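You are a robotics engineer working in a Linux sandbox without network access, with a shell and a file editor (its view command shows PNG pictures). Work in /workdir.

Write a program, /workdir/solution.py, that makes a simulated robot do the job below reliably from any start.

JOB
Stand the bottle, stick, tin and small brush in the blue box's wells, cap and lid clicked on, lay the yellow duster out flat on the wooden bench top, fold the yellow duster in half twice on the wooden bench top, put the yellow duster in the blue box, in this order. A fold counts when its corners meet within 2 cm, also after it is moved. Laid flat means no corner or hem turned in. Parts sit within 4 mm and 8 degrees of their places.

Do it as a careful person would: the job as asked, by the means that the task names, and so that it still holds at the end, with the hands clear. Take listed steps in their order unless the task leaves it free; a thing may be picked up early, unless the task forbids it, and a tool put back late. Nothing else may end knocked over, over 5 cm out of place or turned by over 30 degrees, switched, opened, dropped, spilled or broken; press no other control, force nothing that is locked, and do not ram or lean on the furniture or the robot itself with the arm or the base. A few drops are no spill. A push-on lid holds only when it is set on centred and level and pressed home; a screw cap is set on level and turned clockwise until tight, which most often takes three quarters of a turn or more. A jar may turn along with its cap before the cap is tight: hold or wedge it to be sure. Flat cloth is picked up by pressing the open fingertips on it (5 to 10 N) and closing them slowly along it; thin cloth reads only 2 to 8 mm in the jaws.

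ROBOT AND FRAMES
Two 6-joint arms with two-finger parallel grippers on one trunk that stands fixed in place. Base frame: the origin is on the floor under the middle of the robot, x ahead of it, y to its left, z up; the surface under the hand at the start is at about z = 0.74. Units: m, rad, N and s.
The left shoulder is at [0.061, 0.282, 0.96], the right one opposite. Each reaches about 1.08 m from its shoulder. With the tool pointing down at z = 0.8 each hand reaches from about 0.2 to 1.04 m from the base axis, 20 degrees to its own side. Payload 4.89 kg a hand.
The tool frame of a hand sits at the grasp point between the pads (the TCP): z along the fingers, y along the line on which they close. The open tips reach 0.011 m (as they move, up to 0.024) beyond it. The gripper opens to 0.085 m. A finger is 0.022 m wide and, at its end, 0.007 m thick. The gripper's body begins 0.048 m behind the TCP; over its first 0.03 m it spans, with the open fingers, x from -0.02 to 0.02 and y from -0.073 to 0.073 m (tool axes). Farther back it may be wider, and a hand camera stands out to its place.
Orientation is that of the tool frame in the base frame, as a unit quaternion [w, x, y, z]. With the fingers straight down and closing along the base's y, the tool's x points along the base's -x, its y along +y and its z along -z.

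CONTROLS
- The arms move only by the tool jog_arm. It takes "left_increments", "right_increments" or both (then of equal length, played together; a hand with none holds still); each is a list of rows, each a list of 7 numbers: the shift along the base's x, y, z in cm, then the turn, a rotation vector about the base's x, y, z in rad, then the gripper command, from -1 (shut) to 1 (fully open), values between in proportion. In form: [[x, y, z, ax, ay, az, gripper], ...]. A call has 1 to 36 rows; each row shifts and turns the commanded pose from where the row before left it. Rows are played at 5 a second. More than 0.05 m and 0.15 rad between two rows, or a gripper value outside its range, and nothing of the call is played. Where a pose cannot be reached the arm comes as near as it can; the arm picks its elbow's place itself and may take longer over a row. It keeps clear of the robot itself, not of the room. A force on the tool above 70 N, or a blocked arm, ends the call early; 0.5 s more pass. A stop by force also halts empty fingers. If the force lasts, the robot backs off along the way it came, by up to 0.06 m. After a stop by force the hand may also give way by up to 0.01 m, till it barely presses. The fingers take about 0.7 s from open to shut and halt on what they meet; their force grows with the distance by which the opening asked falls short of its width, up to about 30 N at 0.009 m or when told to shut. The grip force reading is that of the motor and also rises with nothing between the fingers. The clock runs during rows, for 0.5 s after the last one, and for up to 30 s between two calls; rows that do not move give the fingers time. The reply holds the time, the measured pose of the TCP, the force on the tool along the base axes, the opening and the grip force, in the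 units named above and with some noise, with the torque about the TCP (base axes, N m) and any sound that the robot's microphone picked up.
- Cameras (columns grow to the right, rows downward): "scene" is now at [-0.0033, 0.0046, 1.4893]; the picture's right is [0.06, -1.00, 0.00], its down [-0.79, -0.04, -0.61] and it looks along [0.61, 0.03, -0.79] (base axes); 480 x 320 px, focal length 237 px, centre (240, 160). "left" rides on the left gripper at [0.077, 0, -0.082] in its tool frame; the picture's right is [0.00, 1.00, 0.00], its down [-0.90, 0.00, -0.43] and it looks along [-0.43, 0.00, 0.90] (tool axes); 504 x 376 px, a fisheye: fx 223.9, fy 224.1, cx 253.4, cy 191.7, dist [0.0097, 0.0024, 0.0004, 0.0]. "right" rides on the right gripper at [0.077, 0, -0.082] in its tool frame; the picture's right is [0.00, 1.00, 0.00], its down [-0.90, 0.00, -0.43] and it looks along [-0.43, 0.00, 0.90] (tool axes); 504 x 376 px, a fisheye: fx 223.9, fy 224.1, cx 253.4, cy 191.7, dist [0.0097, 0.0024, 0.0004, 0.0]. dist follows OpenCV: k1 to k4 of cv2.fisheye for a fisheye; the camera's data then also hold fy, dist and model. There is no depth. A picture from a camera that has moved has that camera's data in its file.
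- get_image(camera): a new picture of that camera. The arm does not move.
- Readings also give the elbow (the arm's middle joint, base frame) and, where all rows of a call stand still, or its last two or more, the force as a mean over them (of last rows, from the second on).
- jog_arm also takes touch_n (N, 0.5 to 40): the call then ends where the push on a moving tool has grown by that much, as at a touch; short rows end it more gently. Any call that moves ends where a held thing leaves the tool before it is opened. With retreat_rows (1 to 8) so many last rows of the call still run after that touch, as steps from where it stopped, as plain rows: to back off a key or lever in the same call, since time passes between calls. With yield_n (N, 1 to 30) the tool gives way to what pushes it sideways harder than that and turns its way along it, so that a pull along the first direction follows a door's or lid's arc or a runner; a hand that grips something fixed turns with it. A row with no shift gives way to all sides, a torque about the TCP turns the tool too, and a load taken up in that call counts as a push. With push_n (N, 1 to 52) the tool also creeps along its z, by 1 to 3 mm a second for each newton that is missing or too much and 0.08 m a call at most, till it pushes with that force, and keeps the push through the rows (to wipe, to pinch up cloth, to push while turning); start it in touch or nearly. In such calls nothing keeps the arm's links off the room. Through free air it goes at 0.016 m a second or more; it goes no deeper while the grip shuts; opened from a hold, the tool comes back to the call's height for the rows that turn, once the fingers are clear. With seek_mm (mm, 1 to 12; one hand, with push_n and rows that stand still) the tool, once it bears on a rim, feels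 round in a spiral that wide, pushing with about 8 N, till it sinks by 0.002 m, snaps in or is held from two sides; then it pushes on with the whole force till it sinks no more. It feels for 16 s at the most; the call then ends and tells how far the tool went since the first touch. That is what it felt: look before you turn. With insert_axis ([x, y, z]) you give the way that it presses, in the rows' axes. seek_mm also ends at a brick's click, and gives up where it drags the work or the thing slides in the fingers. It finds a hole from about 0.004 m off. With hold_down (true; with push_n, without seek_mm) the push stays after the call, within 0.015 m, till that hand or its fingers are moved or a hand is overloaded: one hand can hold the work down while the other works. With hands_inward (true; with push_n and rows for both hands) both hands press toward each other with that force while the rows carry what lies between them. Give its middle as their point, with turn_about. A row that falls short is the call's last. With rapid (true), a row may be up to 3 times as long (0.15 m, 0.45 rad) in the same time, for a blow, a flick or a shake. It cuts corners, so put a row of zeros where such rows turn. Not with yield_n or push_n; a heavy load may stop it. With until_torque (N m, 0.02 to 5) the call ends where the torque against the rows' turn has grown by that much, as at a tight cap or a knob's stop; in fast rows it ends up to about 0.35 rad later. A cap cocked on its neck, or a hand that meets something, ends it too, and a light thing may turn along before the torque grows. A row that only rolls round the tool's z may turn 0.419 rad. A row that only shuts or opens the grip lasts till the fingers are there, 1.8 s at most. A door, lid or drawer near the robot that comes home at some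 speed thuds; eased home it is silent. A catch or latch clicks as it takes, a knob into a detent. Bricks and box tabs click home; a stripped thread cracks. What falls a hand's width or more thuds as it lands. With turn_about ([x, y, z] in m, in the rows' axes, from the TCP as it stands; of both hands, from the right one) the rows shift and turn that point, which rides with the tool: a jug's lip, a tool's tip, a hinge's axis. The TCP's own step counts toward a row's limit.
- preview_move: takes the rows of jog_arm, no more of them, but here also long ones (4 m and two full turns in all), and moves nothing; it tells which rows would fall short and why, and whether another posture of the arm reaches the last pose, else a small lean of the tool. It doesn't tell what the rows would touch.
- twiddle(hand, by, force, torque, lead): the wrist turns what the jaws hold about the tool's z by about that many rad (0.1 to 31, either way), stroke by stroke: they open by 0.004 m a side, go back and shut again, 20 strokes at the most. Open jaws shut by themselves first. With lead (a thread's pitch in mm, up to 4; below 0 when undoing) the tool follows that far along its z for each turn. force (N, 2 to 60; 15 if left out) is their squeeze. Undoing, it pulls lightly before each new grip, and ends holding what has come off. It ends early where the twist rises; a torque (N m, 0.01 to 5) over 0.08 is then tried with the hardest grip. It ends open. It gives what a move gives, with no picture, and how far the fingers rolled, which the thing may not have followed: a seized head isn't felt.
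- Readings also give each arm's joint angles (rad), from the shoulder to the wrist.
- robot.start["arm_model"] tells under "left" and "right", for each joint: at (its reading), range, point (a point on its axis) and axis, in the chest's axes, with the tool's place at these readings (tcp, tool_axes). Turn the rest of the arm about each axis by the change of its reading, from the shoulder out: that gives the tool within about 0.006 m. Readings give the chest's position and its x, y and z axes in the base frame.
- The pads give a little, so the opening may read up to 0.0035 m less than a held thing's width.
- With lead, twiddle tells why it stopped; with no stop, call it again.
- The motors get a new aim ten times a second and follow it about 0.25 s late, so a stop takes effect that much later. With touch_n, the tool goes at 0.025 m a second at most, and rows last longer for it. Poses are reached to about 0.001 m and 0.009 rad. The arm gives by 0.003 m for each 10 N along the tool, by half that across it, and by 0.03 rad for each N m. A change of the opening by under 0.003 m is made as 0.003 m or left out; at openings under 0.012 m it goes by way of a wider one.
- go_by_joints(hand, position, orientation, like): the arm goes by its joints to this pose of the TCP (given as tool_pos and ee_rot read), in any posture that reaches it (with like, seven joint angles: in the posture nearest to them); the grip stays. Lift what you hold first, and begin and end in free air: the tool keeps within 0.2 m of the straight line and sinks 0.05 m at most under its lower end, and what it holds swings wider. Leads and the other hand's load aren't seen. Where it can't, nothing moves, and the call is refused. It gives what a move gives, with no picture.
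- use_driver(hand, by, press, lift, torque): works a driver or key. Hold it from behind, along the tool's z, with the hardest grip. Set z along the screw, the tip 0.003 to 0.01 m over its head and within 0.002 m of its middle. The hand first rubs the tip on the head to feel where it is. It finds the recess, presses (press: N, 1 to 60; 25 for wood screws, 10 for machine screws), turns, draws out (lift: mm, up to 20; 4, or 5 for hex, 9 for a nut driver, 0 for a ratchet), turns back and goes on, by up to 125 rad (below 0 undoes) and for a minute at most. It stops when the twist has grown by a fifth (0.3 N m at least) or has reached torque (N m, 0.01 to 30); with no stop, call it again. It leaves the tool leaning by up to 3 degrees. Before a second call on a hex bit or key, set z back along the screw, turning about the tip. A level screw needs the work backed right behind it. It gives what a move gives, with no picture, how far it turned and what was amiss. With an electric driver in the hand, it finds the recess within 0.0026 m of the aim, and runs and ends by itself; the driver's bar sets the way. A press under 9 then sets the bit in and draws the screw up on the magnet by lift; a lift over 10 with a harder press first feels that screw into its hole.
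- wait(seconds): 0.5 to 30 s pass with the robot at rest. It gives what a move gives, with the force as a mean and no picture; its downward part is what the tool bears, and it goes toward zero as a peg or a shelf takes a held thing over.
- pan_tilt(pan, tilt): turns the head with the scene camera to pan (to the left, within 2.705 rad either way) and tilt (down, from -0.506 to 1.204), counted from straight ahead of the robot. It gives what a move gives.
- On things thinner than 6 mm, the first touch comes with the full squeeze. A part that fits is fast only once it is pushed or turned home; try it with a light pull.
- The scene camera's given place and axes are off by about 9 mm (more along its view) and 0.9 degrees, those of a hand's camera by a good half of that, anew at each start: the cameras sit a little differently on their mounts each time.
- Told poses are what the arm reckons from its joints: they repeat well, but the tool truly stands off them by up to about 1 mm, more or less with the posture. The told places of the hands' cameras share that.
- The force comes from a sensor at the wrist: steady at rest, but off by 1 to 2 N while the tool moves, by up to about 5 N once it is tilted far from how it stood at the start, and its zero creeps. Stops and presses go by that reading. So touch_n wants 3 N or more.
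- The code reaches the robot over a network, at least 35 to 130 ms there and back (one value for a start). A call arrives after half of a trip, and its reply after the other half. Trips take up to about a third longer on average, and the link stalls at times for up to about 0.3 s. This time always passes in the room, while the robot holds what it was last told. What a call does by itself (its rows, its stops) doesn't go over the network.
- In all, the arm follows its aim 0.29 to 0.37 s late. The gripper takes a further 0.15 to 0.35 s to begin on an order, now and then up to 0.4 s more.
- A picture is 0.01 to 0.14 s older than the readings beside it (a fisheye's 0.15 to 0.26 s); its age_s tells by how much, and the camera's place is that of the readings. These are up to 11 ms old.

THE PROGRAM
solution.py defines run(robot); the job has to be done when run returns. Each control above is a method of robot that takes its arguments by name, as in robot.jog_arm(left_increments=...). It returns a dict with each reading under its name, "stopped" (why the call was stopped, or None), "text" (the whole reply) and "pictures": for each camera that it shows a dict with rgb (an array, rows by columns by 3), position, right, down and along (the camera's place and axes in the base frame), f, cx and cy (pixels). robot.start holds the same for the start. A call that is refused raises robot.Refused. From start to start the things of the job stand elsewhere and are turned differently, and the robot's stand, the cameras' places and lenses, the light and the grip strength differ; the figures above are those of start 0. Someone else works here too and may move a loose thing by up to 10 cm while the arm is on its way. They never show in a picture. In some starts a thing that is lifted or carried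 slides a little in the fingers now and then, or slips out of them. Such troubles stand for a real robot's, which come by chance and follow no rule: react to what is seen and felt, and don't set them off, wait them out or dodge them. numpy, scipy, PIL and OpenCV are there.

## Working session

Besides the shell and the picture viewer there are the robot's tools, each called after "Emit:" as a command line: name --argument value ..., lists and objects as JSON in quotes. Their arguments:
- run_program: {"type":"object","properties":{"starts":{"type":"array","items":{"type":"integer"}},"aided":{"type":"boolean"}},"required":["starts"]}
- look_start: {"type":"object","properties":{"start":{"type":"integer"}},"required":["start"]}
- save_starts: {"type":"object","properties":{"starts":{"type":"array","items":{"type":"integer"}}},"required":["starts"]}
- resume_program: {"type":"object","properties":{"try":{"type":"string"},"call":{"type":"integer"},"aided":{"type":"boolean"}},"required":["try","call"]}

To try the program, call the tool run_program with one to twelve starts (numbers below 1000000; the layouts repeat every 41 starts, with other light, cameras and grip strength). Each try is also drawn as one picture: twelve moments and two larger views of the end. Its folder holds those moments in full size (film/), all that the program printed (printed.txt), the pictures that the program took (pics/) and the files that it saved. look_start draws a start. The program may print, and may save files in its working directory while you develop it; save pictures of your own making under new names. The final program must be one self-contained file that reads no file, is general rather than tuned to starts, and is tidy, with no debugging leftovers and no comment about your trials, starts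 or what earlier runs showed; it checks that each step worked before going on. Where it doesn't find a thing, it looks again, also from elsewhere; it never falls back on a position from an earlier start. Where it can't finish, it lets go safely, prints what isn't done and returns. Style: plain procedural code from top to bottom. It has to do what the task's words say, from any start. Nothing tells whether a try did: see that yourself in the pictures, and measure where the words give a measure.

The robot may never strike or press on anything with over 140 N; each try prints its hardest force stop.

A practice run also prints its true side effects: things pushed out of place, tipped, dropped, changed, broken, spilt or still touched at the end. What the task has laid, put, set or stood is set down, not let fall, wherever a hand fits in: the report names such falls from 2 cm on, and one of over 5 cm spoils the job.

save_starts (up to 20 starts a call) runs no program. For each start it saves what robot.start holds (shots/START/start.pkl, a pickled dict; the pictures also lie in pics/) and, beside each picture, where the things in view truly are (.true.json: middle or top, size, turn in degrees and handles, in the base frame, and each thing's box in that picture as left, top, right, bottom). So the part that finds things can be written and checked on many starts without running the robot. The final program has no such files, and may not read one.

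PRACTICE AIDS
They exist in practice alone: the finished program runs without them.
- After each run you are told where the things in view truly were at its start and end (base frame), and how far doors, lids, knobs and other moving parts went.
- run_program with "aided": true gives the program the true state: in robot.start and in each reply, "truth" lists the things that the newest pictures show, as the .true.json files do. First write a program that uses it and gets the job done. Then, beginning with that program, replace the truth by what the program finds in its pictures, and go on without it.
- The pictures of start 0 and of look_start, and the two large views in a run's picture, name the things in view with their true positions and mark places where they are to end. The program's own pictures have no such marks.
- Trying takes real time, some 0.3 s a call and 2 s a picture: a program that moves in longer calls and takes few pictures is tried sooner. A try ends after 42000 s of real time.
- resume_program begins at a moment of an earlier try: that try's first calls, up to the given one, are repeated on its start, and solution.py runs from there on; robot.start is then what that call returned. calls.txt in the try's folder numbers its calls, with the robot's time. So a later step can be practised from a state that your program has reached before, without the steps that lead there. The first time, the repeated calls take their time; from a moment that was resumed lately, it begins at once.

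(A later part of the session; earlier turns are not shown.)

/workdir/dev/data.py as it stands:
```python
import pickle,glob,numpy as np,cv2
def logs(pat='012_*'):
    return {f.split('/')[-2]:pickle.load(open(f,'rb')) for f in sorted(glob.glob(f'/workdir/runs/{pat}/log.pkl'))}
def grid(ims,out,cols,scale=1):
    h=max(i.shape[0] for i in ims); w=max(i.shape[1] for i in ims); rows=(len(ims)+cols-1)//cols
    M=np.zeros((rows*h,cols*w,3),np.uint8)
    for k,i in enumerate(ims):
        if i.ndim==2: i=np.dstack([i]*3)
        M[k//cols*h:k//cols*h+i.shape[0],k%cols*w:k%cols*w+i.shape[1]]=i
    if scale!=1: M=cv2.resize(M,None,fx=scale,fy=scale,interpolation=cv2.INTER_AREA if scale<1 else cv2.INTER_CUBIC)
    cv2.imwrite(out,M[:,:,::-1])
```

```bash
cd /workdir/dev; cat p4_hands.py p5_parts.py
```

```text
# ---------------------------------------------------------------- keeping clear and looking

def gripper_balls(position, yaw, lean, width):
    """Balls (x, y, z, radius) that cover the fingers, the gripper's body and the camera."""
    tip = tip_length(width)
    balls = [(x, side * (width / 2 + 0.004), tip - back, 0.004)
             for side in (-1, 1) for x in (-0.007, 0.007) for back in (0.004, 0.014, 0.026)]
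    balls += [(0, side * (width / 2 + 0.014), tip - 0.045, 0.014) for side in (-1, 1)]
    balls += [(0, y, -0.068, 0.022) for y in (-0.05, -0.025, 0, 0.025, 0.05)]
    balls = np.array(balls + [(0, 0, -0.115, 0.042), (*CAMERA_AT, 0.028)])
    balls[:, :3] = position + attitude(yaw, lean).apply(balls[:, :3])
    return balls


def load_balls(hand, position, yaw, lean):
    """Small balls round the foot of the part that the hand holds."""
    if st.load[hand] is None:
        return np.zeros((0, 4))
    name, offset, turn = st.load[hand]
    points = position + attitude(yaw, lean).apply(offset + turn.apply(rim(PARTS[name].size, 0.0, 12)[0]))
    return np.c_[points, np.full(len(points), 0.002)]


def posts(*leaving_out):
    """Upright cylinders (x, y, radius, top) that stand for all things on the bench."""
    box = grid_points(st.box, st.box_yaw, *np.subtract(BOX, 0.006), 0.0124).reshape(-1, 3)
    things = [np.c_[box[:, :2], np.zeros((len(box), 2)) + [0.007, TABLE + FOAM]]] * ("box" not in leaving_out)
    things += [[[*place[:2], np.linalg.norm(PARTS[name].size), place[2] + PARTS[name].height]]
               for name, (place, _) in st.places.items() if name not in leaving_out]
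    things += [np.c_[points, np.zeros((len(points), 2)) + [0.003, top]]
               for name, (points, top) in st.patches.items() if name not in leaving_out]
    return np.concatenate(things + [np.zeros((1, 4))])


def clearance(balls, cylinders):
    aside = np.hypot(*(balls[:, None, :2] - cylinders[:, :2]).transpose(2, 0, 1)) - cylinders[:, 2]
    above = balls[:, 2:3] - cylinders[:, 3]
    return float(np.min(np.hypot(np.maximum(aside, 0), np.maximum(above, 0)) - balls[:, 3:]))


def settle(hand, position, yaw, lean=NO_LEAN, step=0.045, **options):
    """Go straight to a pose and make up for what is missing; returns why the move stopped, or None."""
    for _ in range(3):
        stopped = travel({hand: [(position, yaw, lean)]}, step, **options)
        if stopped or np.linalg.norm(tool_position(hand) - position) < 0.0006:
            return stopped
    if np.linalg.norm(tool_position(hand) - position) > 0.004:
        raise Trouble("the %s hand did not get to %s" % (hand, np.round(position, 2)))
    return None


def way_over(hand, position, yaw, lean):
    """A path to this pose that passes over the things on the bench, but no higher than it must."""
    start, (start_yaw, start_lean) = tool_position(hand), yaw_and_lean(tool_rotation(hand))
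    ends = np.array([np.r_[start, unwound(hand, start, start_yaw), start_lean],
                     np.r_[position, unwound(hand, position, yaw), lean]])
    cylinders = posts(st.load[hand] and st.load[hand][0])
    for z in np.arange(min(ends[:, 2]), 1.05, 0.01):
        ends[:, 2] = np.maximum(ends[:, 2], z)
        poses = [(p[:3], p[3], p[4:]) for p in np.linspace(*ends, 4 + int(flat_distance(start, position) / 0.02))]
        if all(clearance(np.r_[gripper_balls(*p, opening(hand)), load_balls(hand, *p)], cylinders) > 0.012
               for p in poses):
            break
    return [poses[0], poses[-1], (position, yaw, lean)]


def park(hand):
    if np.linalg.norm(tool_position(hand) - PARK[hand]) > 0.02:
        for _ in range(2):
            travel({hand: way_over(hand, PARK[hand], 0.0, NO_LEAN)})
            if np.linalg.norm(tool_position(hand) - PARK[hand]) < 0.02:
                break


def go(hand, position, yaw, lean=NO_LEAN, step=0.045):
    """Bring one hand to a pose in free air, with the other one out of its way."""
    park(HANDS[hand == "left"])
    stopped = travel({hand: way_over(hand, position, yaw, lean)}, step)
    if not stopped and np.linalg.norm(tool_position(hand) - position) > 0.002:
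        stopped = settle(hand, position, yaw, lean, step)
    if stopped:
        raise Trouble(stopped)


def hand_view(hand, picture):
    """The view of a picture just taken; the open gripper in it tells how the camera sits."""
    if opening(hand) > 0.084 and len(st.mounts[hand]) < 5:
        st.mounts[hand].append(find_mount(make_view(picture, np.zeros(3), np.eye(3), np.zeros(6))))
    best = max(quality for _, quality in st.mounts[hand])
    mount = np.mean([mount for mount, quality in st.mounts[hand] if quality > 0.8 * best], 0)
    axes = tool_rotation(hand).as_matrix()
    return make_view(picture, tool_position(hand) + axes @ CAMERA_AT, axes @ CAMERA_AXES, mount)


def look(hand):
    play({hand: still_rows(hand, 1)})
    return add_tints(hand_view(hand, st.robot.get_image(camera=hand)["pictures"][hand]), bench_points(0.015))


def shown_by_all(views, colour, points):
    """Which points have this colour in every view that shows them."""
    values = np.array([sample(likeness(view, colour), project(view, points), np.nan) for view in views])
    return np.any(values > 0.4, 0) & ~np.any(values < 0.15, 0)


def first_look():
    """Find the box and the bench top roughly, with the head's camera."""
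    picture = st.robot.start["pictures"]["scene"]
    ahead = grid_points(np.array([0.7, 0.0, TABLE]), 0.0, 0.45, 0.5, 0.015)
    for pan in (0.0, 0.5, -0.5, None):
        axes = np.array([picture["right"], picture["down"], picture["along"]]).T
        view = add_tints(make_view(picture, np.array(picture["position"]), axes, np.zeros(6)), ahead)
        if find_box([view], ahead):
            add_tints(view, grid_points(st.box, st.box_yaw, 0.3, 0.3, 0.01))
            if find_bench([view], in_box(-0.3, -BENCH_WIDTH / 2, 0.0), st.box_yaw, 0.3):
                return
        if pan is not None:
            travel({hand: [(PARK[hand], 0.0, NO_LEAN)] for hand in HANDS})
            keep(st.robot.pan_tilt(pan=pan, tilt=0.9))
            picture = st.robot.get_image(camera="scene")["pictures"]["scene"]
    raise Trouble("the blue box on its bench was not found")


def look_round():
    """Pictures of the work place from above; each round is taken from slightly other places."""
    views = []
    aside = 0.03 * heading(2.4 * st.rounds) * (st.rounds > 0)
    st.rounds += 1
    for hand, u, v in LOOKOUTS:
        position = on_bench(u, v, 1.02) + aside
        lean = least_lean(hand, position, st.bench_yaw, most=0.5)
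        if lean is not None:
            st.grip[hand] = 1.0
            go(hand, position, st.bench_yaw, lean)
            views.append(look(hand))
    return views


def survey():
    """Find the bench, the box, the duster and the parts that are still loose."""
    views = look_round()
    if st.rounds == 1:
        find_bench(views, st.bench_corner, st.bench_yaw, 0.06)
    if not find_box(views, bench_points(0.012)):
        raise Trouble("the blue box was not found")
    fit_box(min(views, key=lambda view: np.linalg.norm(view.position - st.box)))
    places = on_ground(bench_points(0.004).reshape(-1, 3))
    st.places = {name: (seat(name), st.box_yaw) for name in st.done}
    for name in ("stick", "cap", "tin", "brush", "lid", "bottle"):
        if name not in st.done:
            taken = [place for place, _ in st.places.values()] + st.mistakes[name][-2:]
            free = np.all([np.hypot(*(places - place)[:, :2].T) > 0.024 for place in taken + [np.zeros(3)]], 0)
            place, yaw, score = find_part(views, name, places[free])
            if score > 0.12:
                st.places[name] = place, yaw
    points = bench_points(0.006).reshape(-1, 3) + 0.02 * UP
    green = points[shown_by_all(views, GREEN, points)]
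    if "cap" in st.places:
        green = green[np.hypot(*(green - st.places["cap"][0])[:, :2].T) > 0.035]
    st.patches = {"duster": (points[shown_by_all(views, YELLOW, points)][:, :2], TABLE + 0.055),
                  "tray": (green[:, :2], TABLE + 0.026)}


# ---------------------------------------------------------------- the parts

def grip_width(name, turn):
    """The width of a part between jaws whose yaw is turned by this much from the part's own."""
    size = PARTS[name].size
    return 2 * (size[int(abs(math.cos(turn)) > 0.7)] if np.ndim(size) else size)


def grasp_pose(name, place, yaw, tilt, width):
    """The pose that holds an upright part, the fingers tilted about the line on which they close."""
    part, lean = PARTS[name], tilt * heading(yaw)[:2]
    contact = place + (part.height - part.depth + 0.006 * math.cos(tilt) + 0.011 * abs(math.sin(tilt))) * UP
    return contact - attitude(yaw, lean).apply([0, 0, tip_length(width) - 0.006]), yaw, lean


def room_for(hand, position, yaw, lean, width, cylinders):
    """The gripper's clearance in this pose, or None if the arm cannot come down to it from above."""
    if can_reach(hand, position, yaw, lean) and can_reach(hand, position + 0.08 * UP, yaw, lean):
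        return clearance(gripper_balls(position, yaw, lean, width), cylinders)
    return None


def seat_yaws(name, turn):
    """The yaws in which a hand may set the part in, the best first."""
    if name == "brush":
        return [st.box_yaw + turn, st.box_yaw + turn + math.pi]
    return [st.box_yaw + side * (math.pi / 2 + off) for off in (0, 0.4, -0.4, 0.8, -0.8) for side in (1, -1)]


def seating_yaw(hand, name, turn, tilt):
    """The yaw in which the hand has most room to set the part in, or None."""
    width, cylinders = grip_width(name, turn), posts(name, "box", "duster", *PARTS[name].closes[:1])
    rooms = [(room_for(hand, *grasp_pose(name, seat(name), yaw, tilt, width), width + 0.01, cylinders), yaw)
             for yaw in seat_yaws(name, turn)]
    rooms = [(min(room, 0.006), yaw) for room, yaw in rooms if room is not None and room > 0.001]
    return max(rooms, key=lambda option: option[0])[1] if rooms else None


def plan_grasp(name, *leaving_out):
    """The hand, its turn from the part's yaw and its tilt that take the part best and can also set it in."""
    place, part_yaw = st.places[name]
    cylinders, options = posts(name, *leaving_out), []
    cylinders = cylinders[np.hypot(*(cylinders[:, :2] - place[:2]).T) < 0.2]
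    turns = np.arange(4) * math.pi / 2 if name == "brush" else np.arange(24) * math.pi / 12
    for tilt in sorted(np.arange(-8, 9) / 10, key=abs):
        if options and min(options)[0] < abs(tilt):
            break
        for hand in HANDS:
            for turn in turns:
                width = grip_width(name, turn)
                position, yaw, lean = grasp_pose(name, place, part_yaw + turn, tilt, width)
                room = room_for(hand, position, yaw, lean, width + 0.012, np.r_[cylinders, np.zeros((1, 4))])
                if room is not None and room > 0.0005 and seating_yaw(hand, name, turn, tilt) is not None:
                    cost = (abs(tilt) + 25 * max(0.0, 0.012 - room) + 0.05 * (hand == "right") + 4 * (width - 0.02)
                            + 0.04 * abs(wrap(yaw - arm_heading(hand, position))))
                    options.append((cost - 4 * (grip_width(name, 0.0) - 0.02), hand, turn, tilt))
    return min(options)[1:] if options else None


def check_hold(hand, width):
    if not width - 0.007 < opening(hand) < width + 0.002:
        raise Trouble("the part is not in the %s hand" % hand)


def cloth_at_fingers(view, middle, yaw, width):
    """Whether the view shows the duster where the fingers would close on a part."""
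    swept = [grid_points(middle + side * (width / 2 + 0.003) * heading(yaw + math.pi / 2), yaw, 0.012, 0.006, 0.003)
             for side in (-1, 1)]
    return any(np.nanmean(sample(likeness(view, YELLOW), project(view, points))) > 0.08 for points in swept)


def take(name):
    """Pick a part up; returns the hand, its turn from the part's yaw and its tilt."""
    plan, height = plan_grasp(name) or plan_grasp(name, "duster"), 0.05
    for _ in range(6):
        if plan is None:
            raise Trouble("there is no way to take hold of the %s" % name)
        hand, turn, tilt = plan
        width = grip_width(name, turn)
        place, yaw = st.places[name]
        position, tool_yaw, lean = grasp_pose(name, place, yaw + turn, tilt, width)
        st.grip[hand] = grip_command(width + 0.012)
        go(hand, position + (PARTS[name].depth + height) * UP, tool_yaw, lean)
        view = look(hand)
        found = measure_part(view, name, place)
        if found is None:
            st.mistakes[name].append(place)
            raise Trouble("the %s is not where it was" % name)
        st.places[name] = found[0], yaw + wrap(found[1] - yaw, math.pi)
        if height < 0.05 and flat_distance(found[0], place) < 0.004:
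            break
        if flat_distance(found[0], place) > 0.006:
            plan = plan_grasp(name) or plan_grasp(name, "duster")
        height = 0.022
    place, yaw = st.places[name]
    position, tool_yaw, lean = grasp_pose(name, place, yaw + turn, tilt, width)
    if cloth_at_fingers(view, place + (PARTS[name].height - PARTS[name].depth / 2) * UP, tool_yaw, width):
        pull_duster_from(place)
        raise Trouble("the duster lay on the %s" % name)
    settle(hand, at_height(position, tool_position(hand)[2]), tool_yaw, lean)
    if settle(hand, position, tool_yaw, lean, 0.005, touch_n=8):
        raise Trouble("the fingers met something on their way to the %s" % name)
    set_jaws([hand], width - 0.002)
    play({hand: [[0.0] * 6 + [-1.0]] * 2})
    check_hold(hand, width)
    to_tool = tool_rotation(hand).inv()
    st.load[hand] = name, to_tool.apply(place - tool_position(hand)) * [1, 0, 1], to_tool * Rotation.from_euler("z", yaw)
    return hand, turn, tilt


def carrying_pose(hand, foot, yaw):
    """The pose of the hand in which its load stands upright at foot, with the hand at about this yaw."""
    _, offset, turn = st.load[hand]
    rotation = turn.inv()
    rotation = Rotation.from_euler("z", yaw - yaw_and_lean(rotation)[0]) * rotation
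    return (foot - rotation.apply(offset), *yaw_and_lean(rotation))


def load_foot(hand):
    return tool_position(hand) + tool_rotation(hand).apply(st.load[hand][1])


def measure_load(hand, view):
    """See whether the part has slid or tipped between the fingers, and if so take it as it now sits."""
    name, _, turn = st.load[hand]
    before = tool_rotation(hand) * turn
    if name != "brush":
        before = before * Rotation.from_euler("z", bearing(turn.inv().apply([0, 1, 0])) - math.pi / 2)
    across = np.abs((before.inv() * tool_rotation(hand)).apply([0, 1, 0]))[:2] > 0.7
    spans = [*np.where(across, 0.001, 0.01), 0.012, *(0.15 * across), 0]
    foot, rotation, quality = fit_part(view, name, load_foot(hand), before, spans)
    points = silhouette(PARTS[name].tiers, before.inv().apply(view.position - load_foot(hand)))[0]
    moved = project(view, foot + rotation.apply(points)) - project(view, load_foot(hand) + before.apply(points))
    if quality > 0.2 and np.linalg.norm(moved, axis=1).mean() > 4.5:
        to_tool = tool_rotation(hand).inv()
        st.load[hand] = name, to_tool.apply(foot - tool_position(hand)), to_tool * rotation


def find_seat(view, name):
    """Where the view shows that the part's foot belongs, or None."""
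    part = PARTS[name]
    if part.well:
        found = fit_wells(view) or (find_box([view], grid_points(st.box, st.box_yaw, 0.13, 0.13, 0.01))
                                    and fit_box(view) and fit_wells(view))
        return seat(name) if found else None
    found = measure_part(view, part.closes[0], seat(part.closes[0]), FOAM - WELL_FLOOR)
    return found and found[0] + part.closes[1] * UP


def lower_load(hand, target, yaw, entry):
    """Lower the load till it bears; returns how far its foot then is above the target."""
    settle(hand, *carrying_pose(hand, at_height(target, load_foot(hand)[2]), yaw))
    if not settle(hand, *carrying_pose(hand, target + (entry + 0.006) * UP, yaw), 0.005, touch_n=6):
        play({hand: [[0, 0, -0.2, 0, 0, 0, -1.0]] * int(entry / 0.002 + 7)}, touch_n=5)
    return load_foot(hand)[2] - target[2]


def release(hand, width):
    """Open the fingers a little and lift them off."""
    name = st.load[hand][0]
    st.places[name], st.load[hand] = (load_foot(hand), st.box_yaw), None
    set_jaws([hand], width + 0.01)
    play({hand: still_rows(hand, 2)})
    shift(hand, (PARTS[name].depth + 0.02) * UP, 0.02)


def set_in(hand, name, turn, tilt):
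    """Carry the held part to its well, or onto the part that it closes, and let go of it there."""
    part, width = PARTS[name], grip_width(name, turn)
    entry = FOAM - WELL_FLOOR if part.well else PARTS[part.closes[0]].height - part.closes[1]
    for attempt in range(2):
        yaw = seating_yaw(hand, name, turn, tilt)
        if yaw is None:
            break
        hover = seat(name) + (entry + 0.03) * UP + (0.025 + np.max(part.size)) * heading(yaw)
        cylinders = posts(name)
        while clearance(load_balls(hand, *carrying_pose(hand, hover, yaw)), cylinders) < 0.015:
            hover += 0.005 * UP
        go(hand, *carrying_pose(hand, hover, yaw), 0.03)
        check_hold(hand, width)
        view = look(hand)
        if attempt:
            measure_load(hand, view)
        target = find_seat(view, name)
        if target is None:
            break
        yaw += wrap(st.box_yaw + turn - yaw, math.pi) * (name == "brush")
        short = lower_load(hand, target, yaw, entry)
        check_hold(hand, width)
        if short > 0.005:
            play({hand: still_rows(hand, 30)}, push_n=8, seek_mm=4, insert_axis=[0, 0, -1])
            short = load_foot(hand)[2] - target[2]
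        if short < 0.005 + 0.002 * bool(part.well):
            release(hand, width)
            return
        shift(hand, 0.02 * UP, 0.01)
    raise Trouble("the %s did not go in" % name)


def press_home(hand, name):
    """Press a cap or lid on with the shut fingertips, till it clicks."""
    top = st.places[name][0] + PARTS[name].height * UP
    yaw = seating_yaw(hand, name, 0.0, 0.0)
    st.grip[hand] = -1.0
    go(hand, top + (tip_length(0.0) + 0.02) * UP, yaw)
    play({hand: still_rows(hand, 4)})
    settle(hand, top + (tip_length(0.0) + 0.005) * UP, yaw)
    play({hand: [[0, 0, -0.2, 0, 0, 0, -1.0]] * 10}, touch_n=4)
    for force in (30, 50):
        play({hand: still_rows(hand, 10)}, push_n=force)
        if any("snap" in line or "click" in line for line in st.heard):
            break
    shift(hand, 0.03 * UP, 0.015)
    if not any("snap" in line or "click" in line for line in st.heard):
        raise Trouble("the %s did not click on" % name)


def check_seated(hand, name):
    """Look at a part that has been set in."""
    yaw = tool_yaw(hand)
    st.grip[hand] = 1.0
    go(hand, at_height(seat(name) + 0.04 * heading(yaw), 0.9), yaw)
    found = measure_part(look(hand), name, seat(name), FOAM - WELL_FLOOR if PARTS[name].well else 0.0)
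    if found is None or flat_distance(found[0], seat(name)) > 0.008:
        raise Trouble("the %s does not sit in its place" % name)
    st.places[name] = found


def put_down(hand):
    """Set what the hand holds on a free spot of the bench top, or just open it if it holds nothing."""
    if st.load[hand] is not None and opening(hand) > 0.015:
        name, yaw = st.load[hand][0], tool_yaw(hand)
        cylinders, spots = posts(name), bench_points(0.02)[3:-3, 3:-3].reshape(-1, 3)
        for spot in sorted(spots, key=lambda spot: flat_distance(spot, tool_position(hand))):
            if clearance(np.array([[*spot, 0.07]]), cylinders) > 0 and can_reach(hand, *carrying_pose(hand, spot, yaw)):
                go(hand, *carrying_pose(hand, spot + 0.02 * UP, yaw), 0.03)
                lower_load(hand, spot, yaw, 0.0)
                release(hand, opening(hand))
                return
    st.load[hand] = None
    if st.grip[hand] < -0.9:
        set_jaws([hand], opening(hand) + 0.012)
    if tool_position(hand)[2] < 0.9:
        shift(hand, 0.06 * UP, 0.02)


def pack_part(name):
    """Stand one part in its well, or click it onto the part that it closes."""
    for attempt in range(6):
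        try:
            if attempt or not st.rounds:
                survey()
            if name not in st.places:
                raise Trouble("the %s was not found" % name)
            hand, turn, tilt = take(name)
            st.heard = []
            set_in(hand, name, turn, tilt)
            if not PARTS[name].well:
                press_home(hand, name)
            check_seated(hand, name)
            st.done.append(name)
            return
        except Trouble as trouble:
            print("%s: %s" % (name, trouble))
            for hand in HANDS:
                put_down(hand)
    raise Trouble("the %s is not in the box" % name)
```

```bash
cd /workdir/dev; cat p6_cloth.py p9_run.py dbg.py dbg_parts.py lib.py
```

```text
# ---------------------------------------------------------------- handling the duster

def touch_down(hands, reach=0.03):
    """Lower the hands till they touch."""
    for hand in hands:
        play({hand: [[0, 0, -0.4, 0, 0, 0, st.grip[hand]]] * round(reach / 0.004)}, touch_n=4)


def pinch(hand, point, yaw, width=0.045, force=7, drift=0.0):
    """Press the open fingertips on the cloth and close them along it; tells whether they hold cloth.

    With a drift of 1 or -1 the finger on the left or right of the yaw stays where it is.
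    """
    st.grip[hand] = grip_command(width)
    position, yaw, lean = pose(hand, at_height(point, TABLE + tip_length(width)), yaw)
    go(hand, position + 0.06 * UP, yaw, lean)
    travel({hand: [(position + 0.02 * UP, yaw, lean)]}, 0.02)
    touch_down([hand])
    widths = [*np.linspace(width, 0.014, max(1, round((width - 0.014) / 0.006)) + 1), 0.0]
    along = 50 * drift * heading(yaw + math.pi / 2)
    rows = [[*(along * (a - b)), 0, 0, 0, grip_command(b)] for a, b in zip(widths, widths[1:])]
    play({hand: still_rows(hand, 3) + rows + [[0.0] * 6 + [-1.0]] * 4}, push_n=force)
    return opening(hand) > 0.0006


def pull_duster_from(place):
    """Draw the duster a few centimetres away from a part that it covers."""
    cloth = np.c_[st.patches["duster"][0], np.full(len(st.patches["duster"][0]), TABLE)]
    near = cloth[np.linalg.norm(cloth - place, axis=1) < 0.1]
    if len(near):
        away = heading(bearing(near.mean(0) - place))
        yaw = bearing(away) - math.pi / 2
        hand = min(HANDS, key=lambda hand: flat_distance(shoulder(hand), place))
        if pinch(hand, place + 0.06 * away, yaw + math.pi * (abs(wrap(yaw - arm_heading(hand, place))) > 1.6), 0.04):
            shift(hand, 0.02 * UP + 0.045 * away, 0.012)
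            shift(hand, 0.015 * (away - UP), 0.012)
        set_jaws([hand], 0.04)
        shift(hand, 0.08 * UP, 0.02)


# ---------------------------------------------------------------- the job

def begin(robot):
    st.robot, st.heard, st.done, st.rounds = robot, [], [], 0
    st.grip, st.load = {hand: 1.0 for hand in HANDS}, {hand: None for hand in HANDS}
    st.mounts, st.mistakes = {hand: [] for hand in HANDS}, {name: [] for name in PARTS}
    st.places, st.patches = {}, {}
    keep(robot.start)


def run(robot):
    begin(robot)
    try:
        first_look()
        for name in PARTS:
            pack_part(name)
    except Trouble as trouble:
        print("Not done:", trouble)
    for hand in HANDS:
        park(hand)


# ---- development wrapper (never part of the final program)
import pickle as _pk, time as _tm
_LOG=[]; _T={}
class _Spy:
    def __init__(s,r): s.r=r; s.start=r.start; s.Refused=r.Refused; s.n=0; s.note(r.start)
    def note(s,r):
        for t in r.get('truth') or []: _T[t['name']]=t
    def __getattr__(s,k):
        f=getattr(s.r,k)
        def g(**kw):
            r=f(**kw); s.note(r); s.n+=1
            if k=='get_image':
                h=kw['camera']; import inspect
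                e=dict(call=s.n,tag='/'.join(x.function for x in inspect.stack(0)[1:5] if x.function not in('look','run','_run','<module>')),hand=h,pic=r['pictures'][h],truth=dict(_T),fresh=[t['name'] for t in r.get('truth') or []],
                       st=_pk.loads(_pk.dumps({k:v for k,v in vars(st).items() if k not in('robot','reply')})))
                if h in HANDS: e.update(pos=tool_position(h),rot=tool_rotation(h).as_matrix(),opening=opening(h))
                _LOG.append(e)
            elif k!='preview_move':
                if r.get('stopped') and 'changed by as much' not in r['stopped']: print('  [%d] STOP'%s.n,r['stopped'][:90])
                if 'out of reach' in r['text']: print('  [%d] SHORT'%s.n,r['text'][r['text'].index('out of reach')-30:][:150].replace('\n',' '))
                for l in r['text'].splitlines():
                    if l.startswith('heard'): print('  [%d]'%s.n,l)
            return r
        return g
def say(*a): print('[%d %.0fs]'%(st.robot.n,st.reply['time_s']),*[np.round(x,4).tolist() if isinstance(x,(np.ndarray,float)) else x for x in a])
def trace(name,show=lambda a,r:()):
    f=globals()[name]
    def g(*a,**k):
        r=f(*a,**k); say(name,*show(a,r)); return r
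    globals()[name]=g
_TN={'bottle':'cleaner bottle','stick':'filler stick','tin':'wax tin','brush':'seam brush','cap':'bottle cap','lid':'tin lid'}
def _err(n,p): return (1000*(np.array(p)-_T[_TN[n]]['centre'])[:2]).round(1) if _TN[n] in _T else None
_run=run
def run(robot):
    try: _run(_Spy(robot))
    finally: _pk.dump(_LOG,open('log.pkl','wb'))
_sv=survey
def survey():
    _sv(); b=[(n[:3],None if n not in st.places else round(float(np.linalg.norm(_err(n,st.places[n][0]))))) for n in PARTS if _TN[n] in _T]
    b=[x for x in b if x[1] is None or x[1]>6]
    if b: say('survey',b)
_ml=measure_load
def measure_load(hand,view):
    n,o,t=st.load[hand]; m=_ml(hand,view); n,o2,t2=st.load[hand]
    if m>4.5 or np.linalg.norm(_err(n,load_foot(hand)))>2.5: say(n,'load moved',round(m,1),(1000*(o2-o)).round(1),'tilt',round(math.degrees(math.acos(min(1,t.apply(UP)@t2.apply(UP)))),1),'err',_err(n,load_foot(hand)),_T.get(_TN[n],{}).get('tilt'))
_ll=lower_load
def lower_load(hand,*a):
    r=_ll(hand,*a)
    if abs(r)>0.004: say(st.load[hand][0],'short',round(1000*r,1))
    return r
import glob,pickle,sys
for f in sorted(glob.glob('/workdir/dev/p[0-9]*.py')): exec(compile(open(f).read(),f,'exec'))
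from data import logs,grid
np.set_printoptions(suppress=True,linewidth=170,precision=2)
st.mount={c:np.zeros(6) for c in ('left','right','scene')}
def start(s): return pickle.load(open(f'/workdir/shots/{s}/start.pkl','rb'))
def zoom(view,box,k,pts=(),cols=((255,0,0),(0,255,0),(0,255,255))):
    x0,y0,x1,y1=[int(b) for b in box]; im=np.pad(view.rgb,((200,200),(200,200),(0,0)))[y0+200:y1+200,x0+200:x1+200]
    im=np.ascontiguousarray(np.clip(cv2.resize(im,None,fx=k,fy=k,interpolation=cv2.INTER_CUBIC),0,255).astype(np.uint8))
    for P,c in zip(pts,cols):
        for p in P: cv2.circle(im,tuple(np.round(((p-[x0,y0]+0.5)*k-0.5)*16).astype(int).tolist()),14,c,-1,cv2.LINE_AA,4)
    return im
BIAS=np.zeros(6)
def views(log):
    """entries get .v (calibrated view)"""
    M={}
    for h in HANDS:
        es=[e for e in log if e.get('hand')==h and e['opening']>0.084][:2]
        if es: M[h]=np.mean([find_mount(make_view(e['pic'],np.zeros(3),np.eye(3),np.zeros(6)))[0] for e in es],0)+BIAS
    for e in log:
        p=e['pic']
        if e.get('hand') in HANDS: e['v']=make_view(p,e['pos']+e['rot']@CAMERA_AT,e['rot']@CAMERA_AXES,M[e['hand']])
        else: e['v']=make_view(p,np.array(p['position']),np.array([p['right'],p['down'],p['along']]).T,np.zeros(6))
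    return log
def setbench(T):
    b=T['wooden bench top']; st.bench_yaw=a=math.radians(b['yaw'])
    st.bench_corner=np.array(b['top'])-0.74*heading(a)-0.39*heading(a+math.pi/2)
def vlogs():
    import os
    if not os.path.exists('/tmp/vlogs.pkl'): pickle.dump({k:views(l) for k,l in logs().items()},open('/tmp/vlogs.pkl','wb'))
    return pickle.load(open('/tmp/vlogs.pkl','rb'))
TN={'bottle':'cleaner bottle','stick':'filler stick','tin':'wax tin','brush':'seam brush','cap':'bottle cap','lid':'tin lid'}
def bench_pts(cell=0.02): return grid_points(on_bench(0.35,0.39),st.bench_yaw,0.345,0.38,cell)
def load(run):
    """log of a dbg run; entries get .v; use(e) restores st"""
    log=pickle.load(open(f'/workdir/runs/{run}/log.pkl','rb'))
    for e in log:
        if e['hand'] in HANDS:
            M=[x for x in log[::-1] if x['st']['mounts'][e['hand']]][0]['st']['mounts'][e['hand']]; b=max(q for _,q in M)
            e['v']=make_view(e['pic'],e['pos']+e['rot']@CAMERA_AT,e['rot']@CAMERA_AXES,np.mean([m for m,q in M if q>0.8*b],0))
    return log
def use(e):
    vars(st).update(pickle.loads(pickle.dumps(e['st']))); h=e['hand']; x,y,z,w=Rotation.from_matrix(e['rot']).as_quat()
    st.reply={h+'_tool_pos':e['pos'],h+'_ee_rot':[w,x,y,z],h+'_opening':e['opening']}
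    return add_tints(e['v'],bench_points(0.015))
def runs(pat): return [f.split('/')[-2] for f in sorted(glob.glob(f'/workdir/runs/{pat}/log.pkl'))]
```

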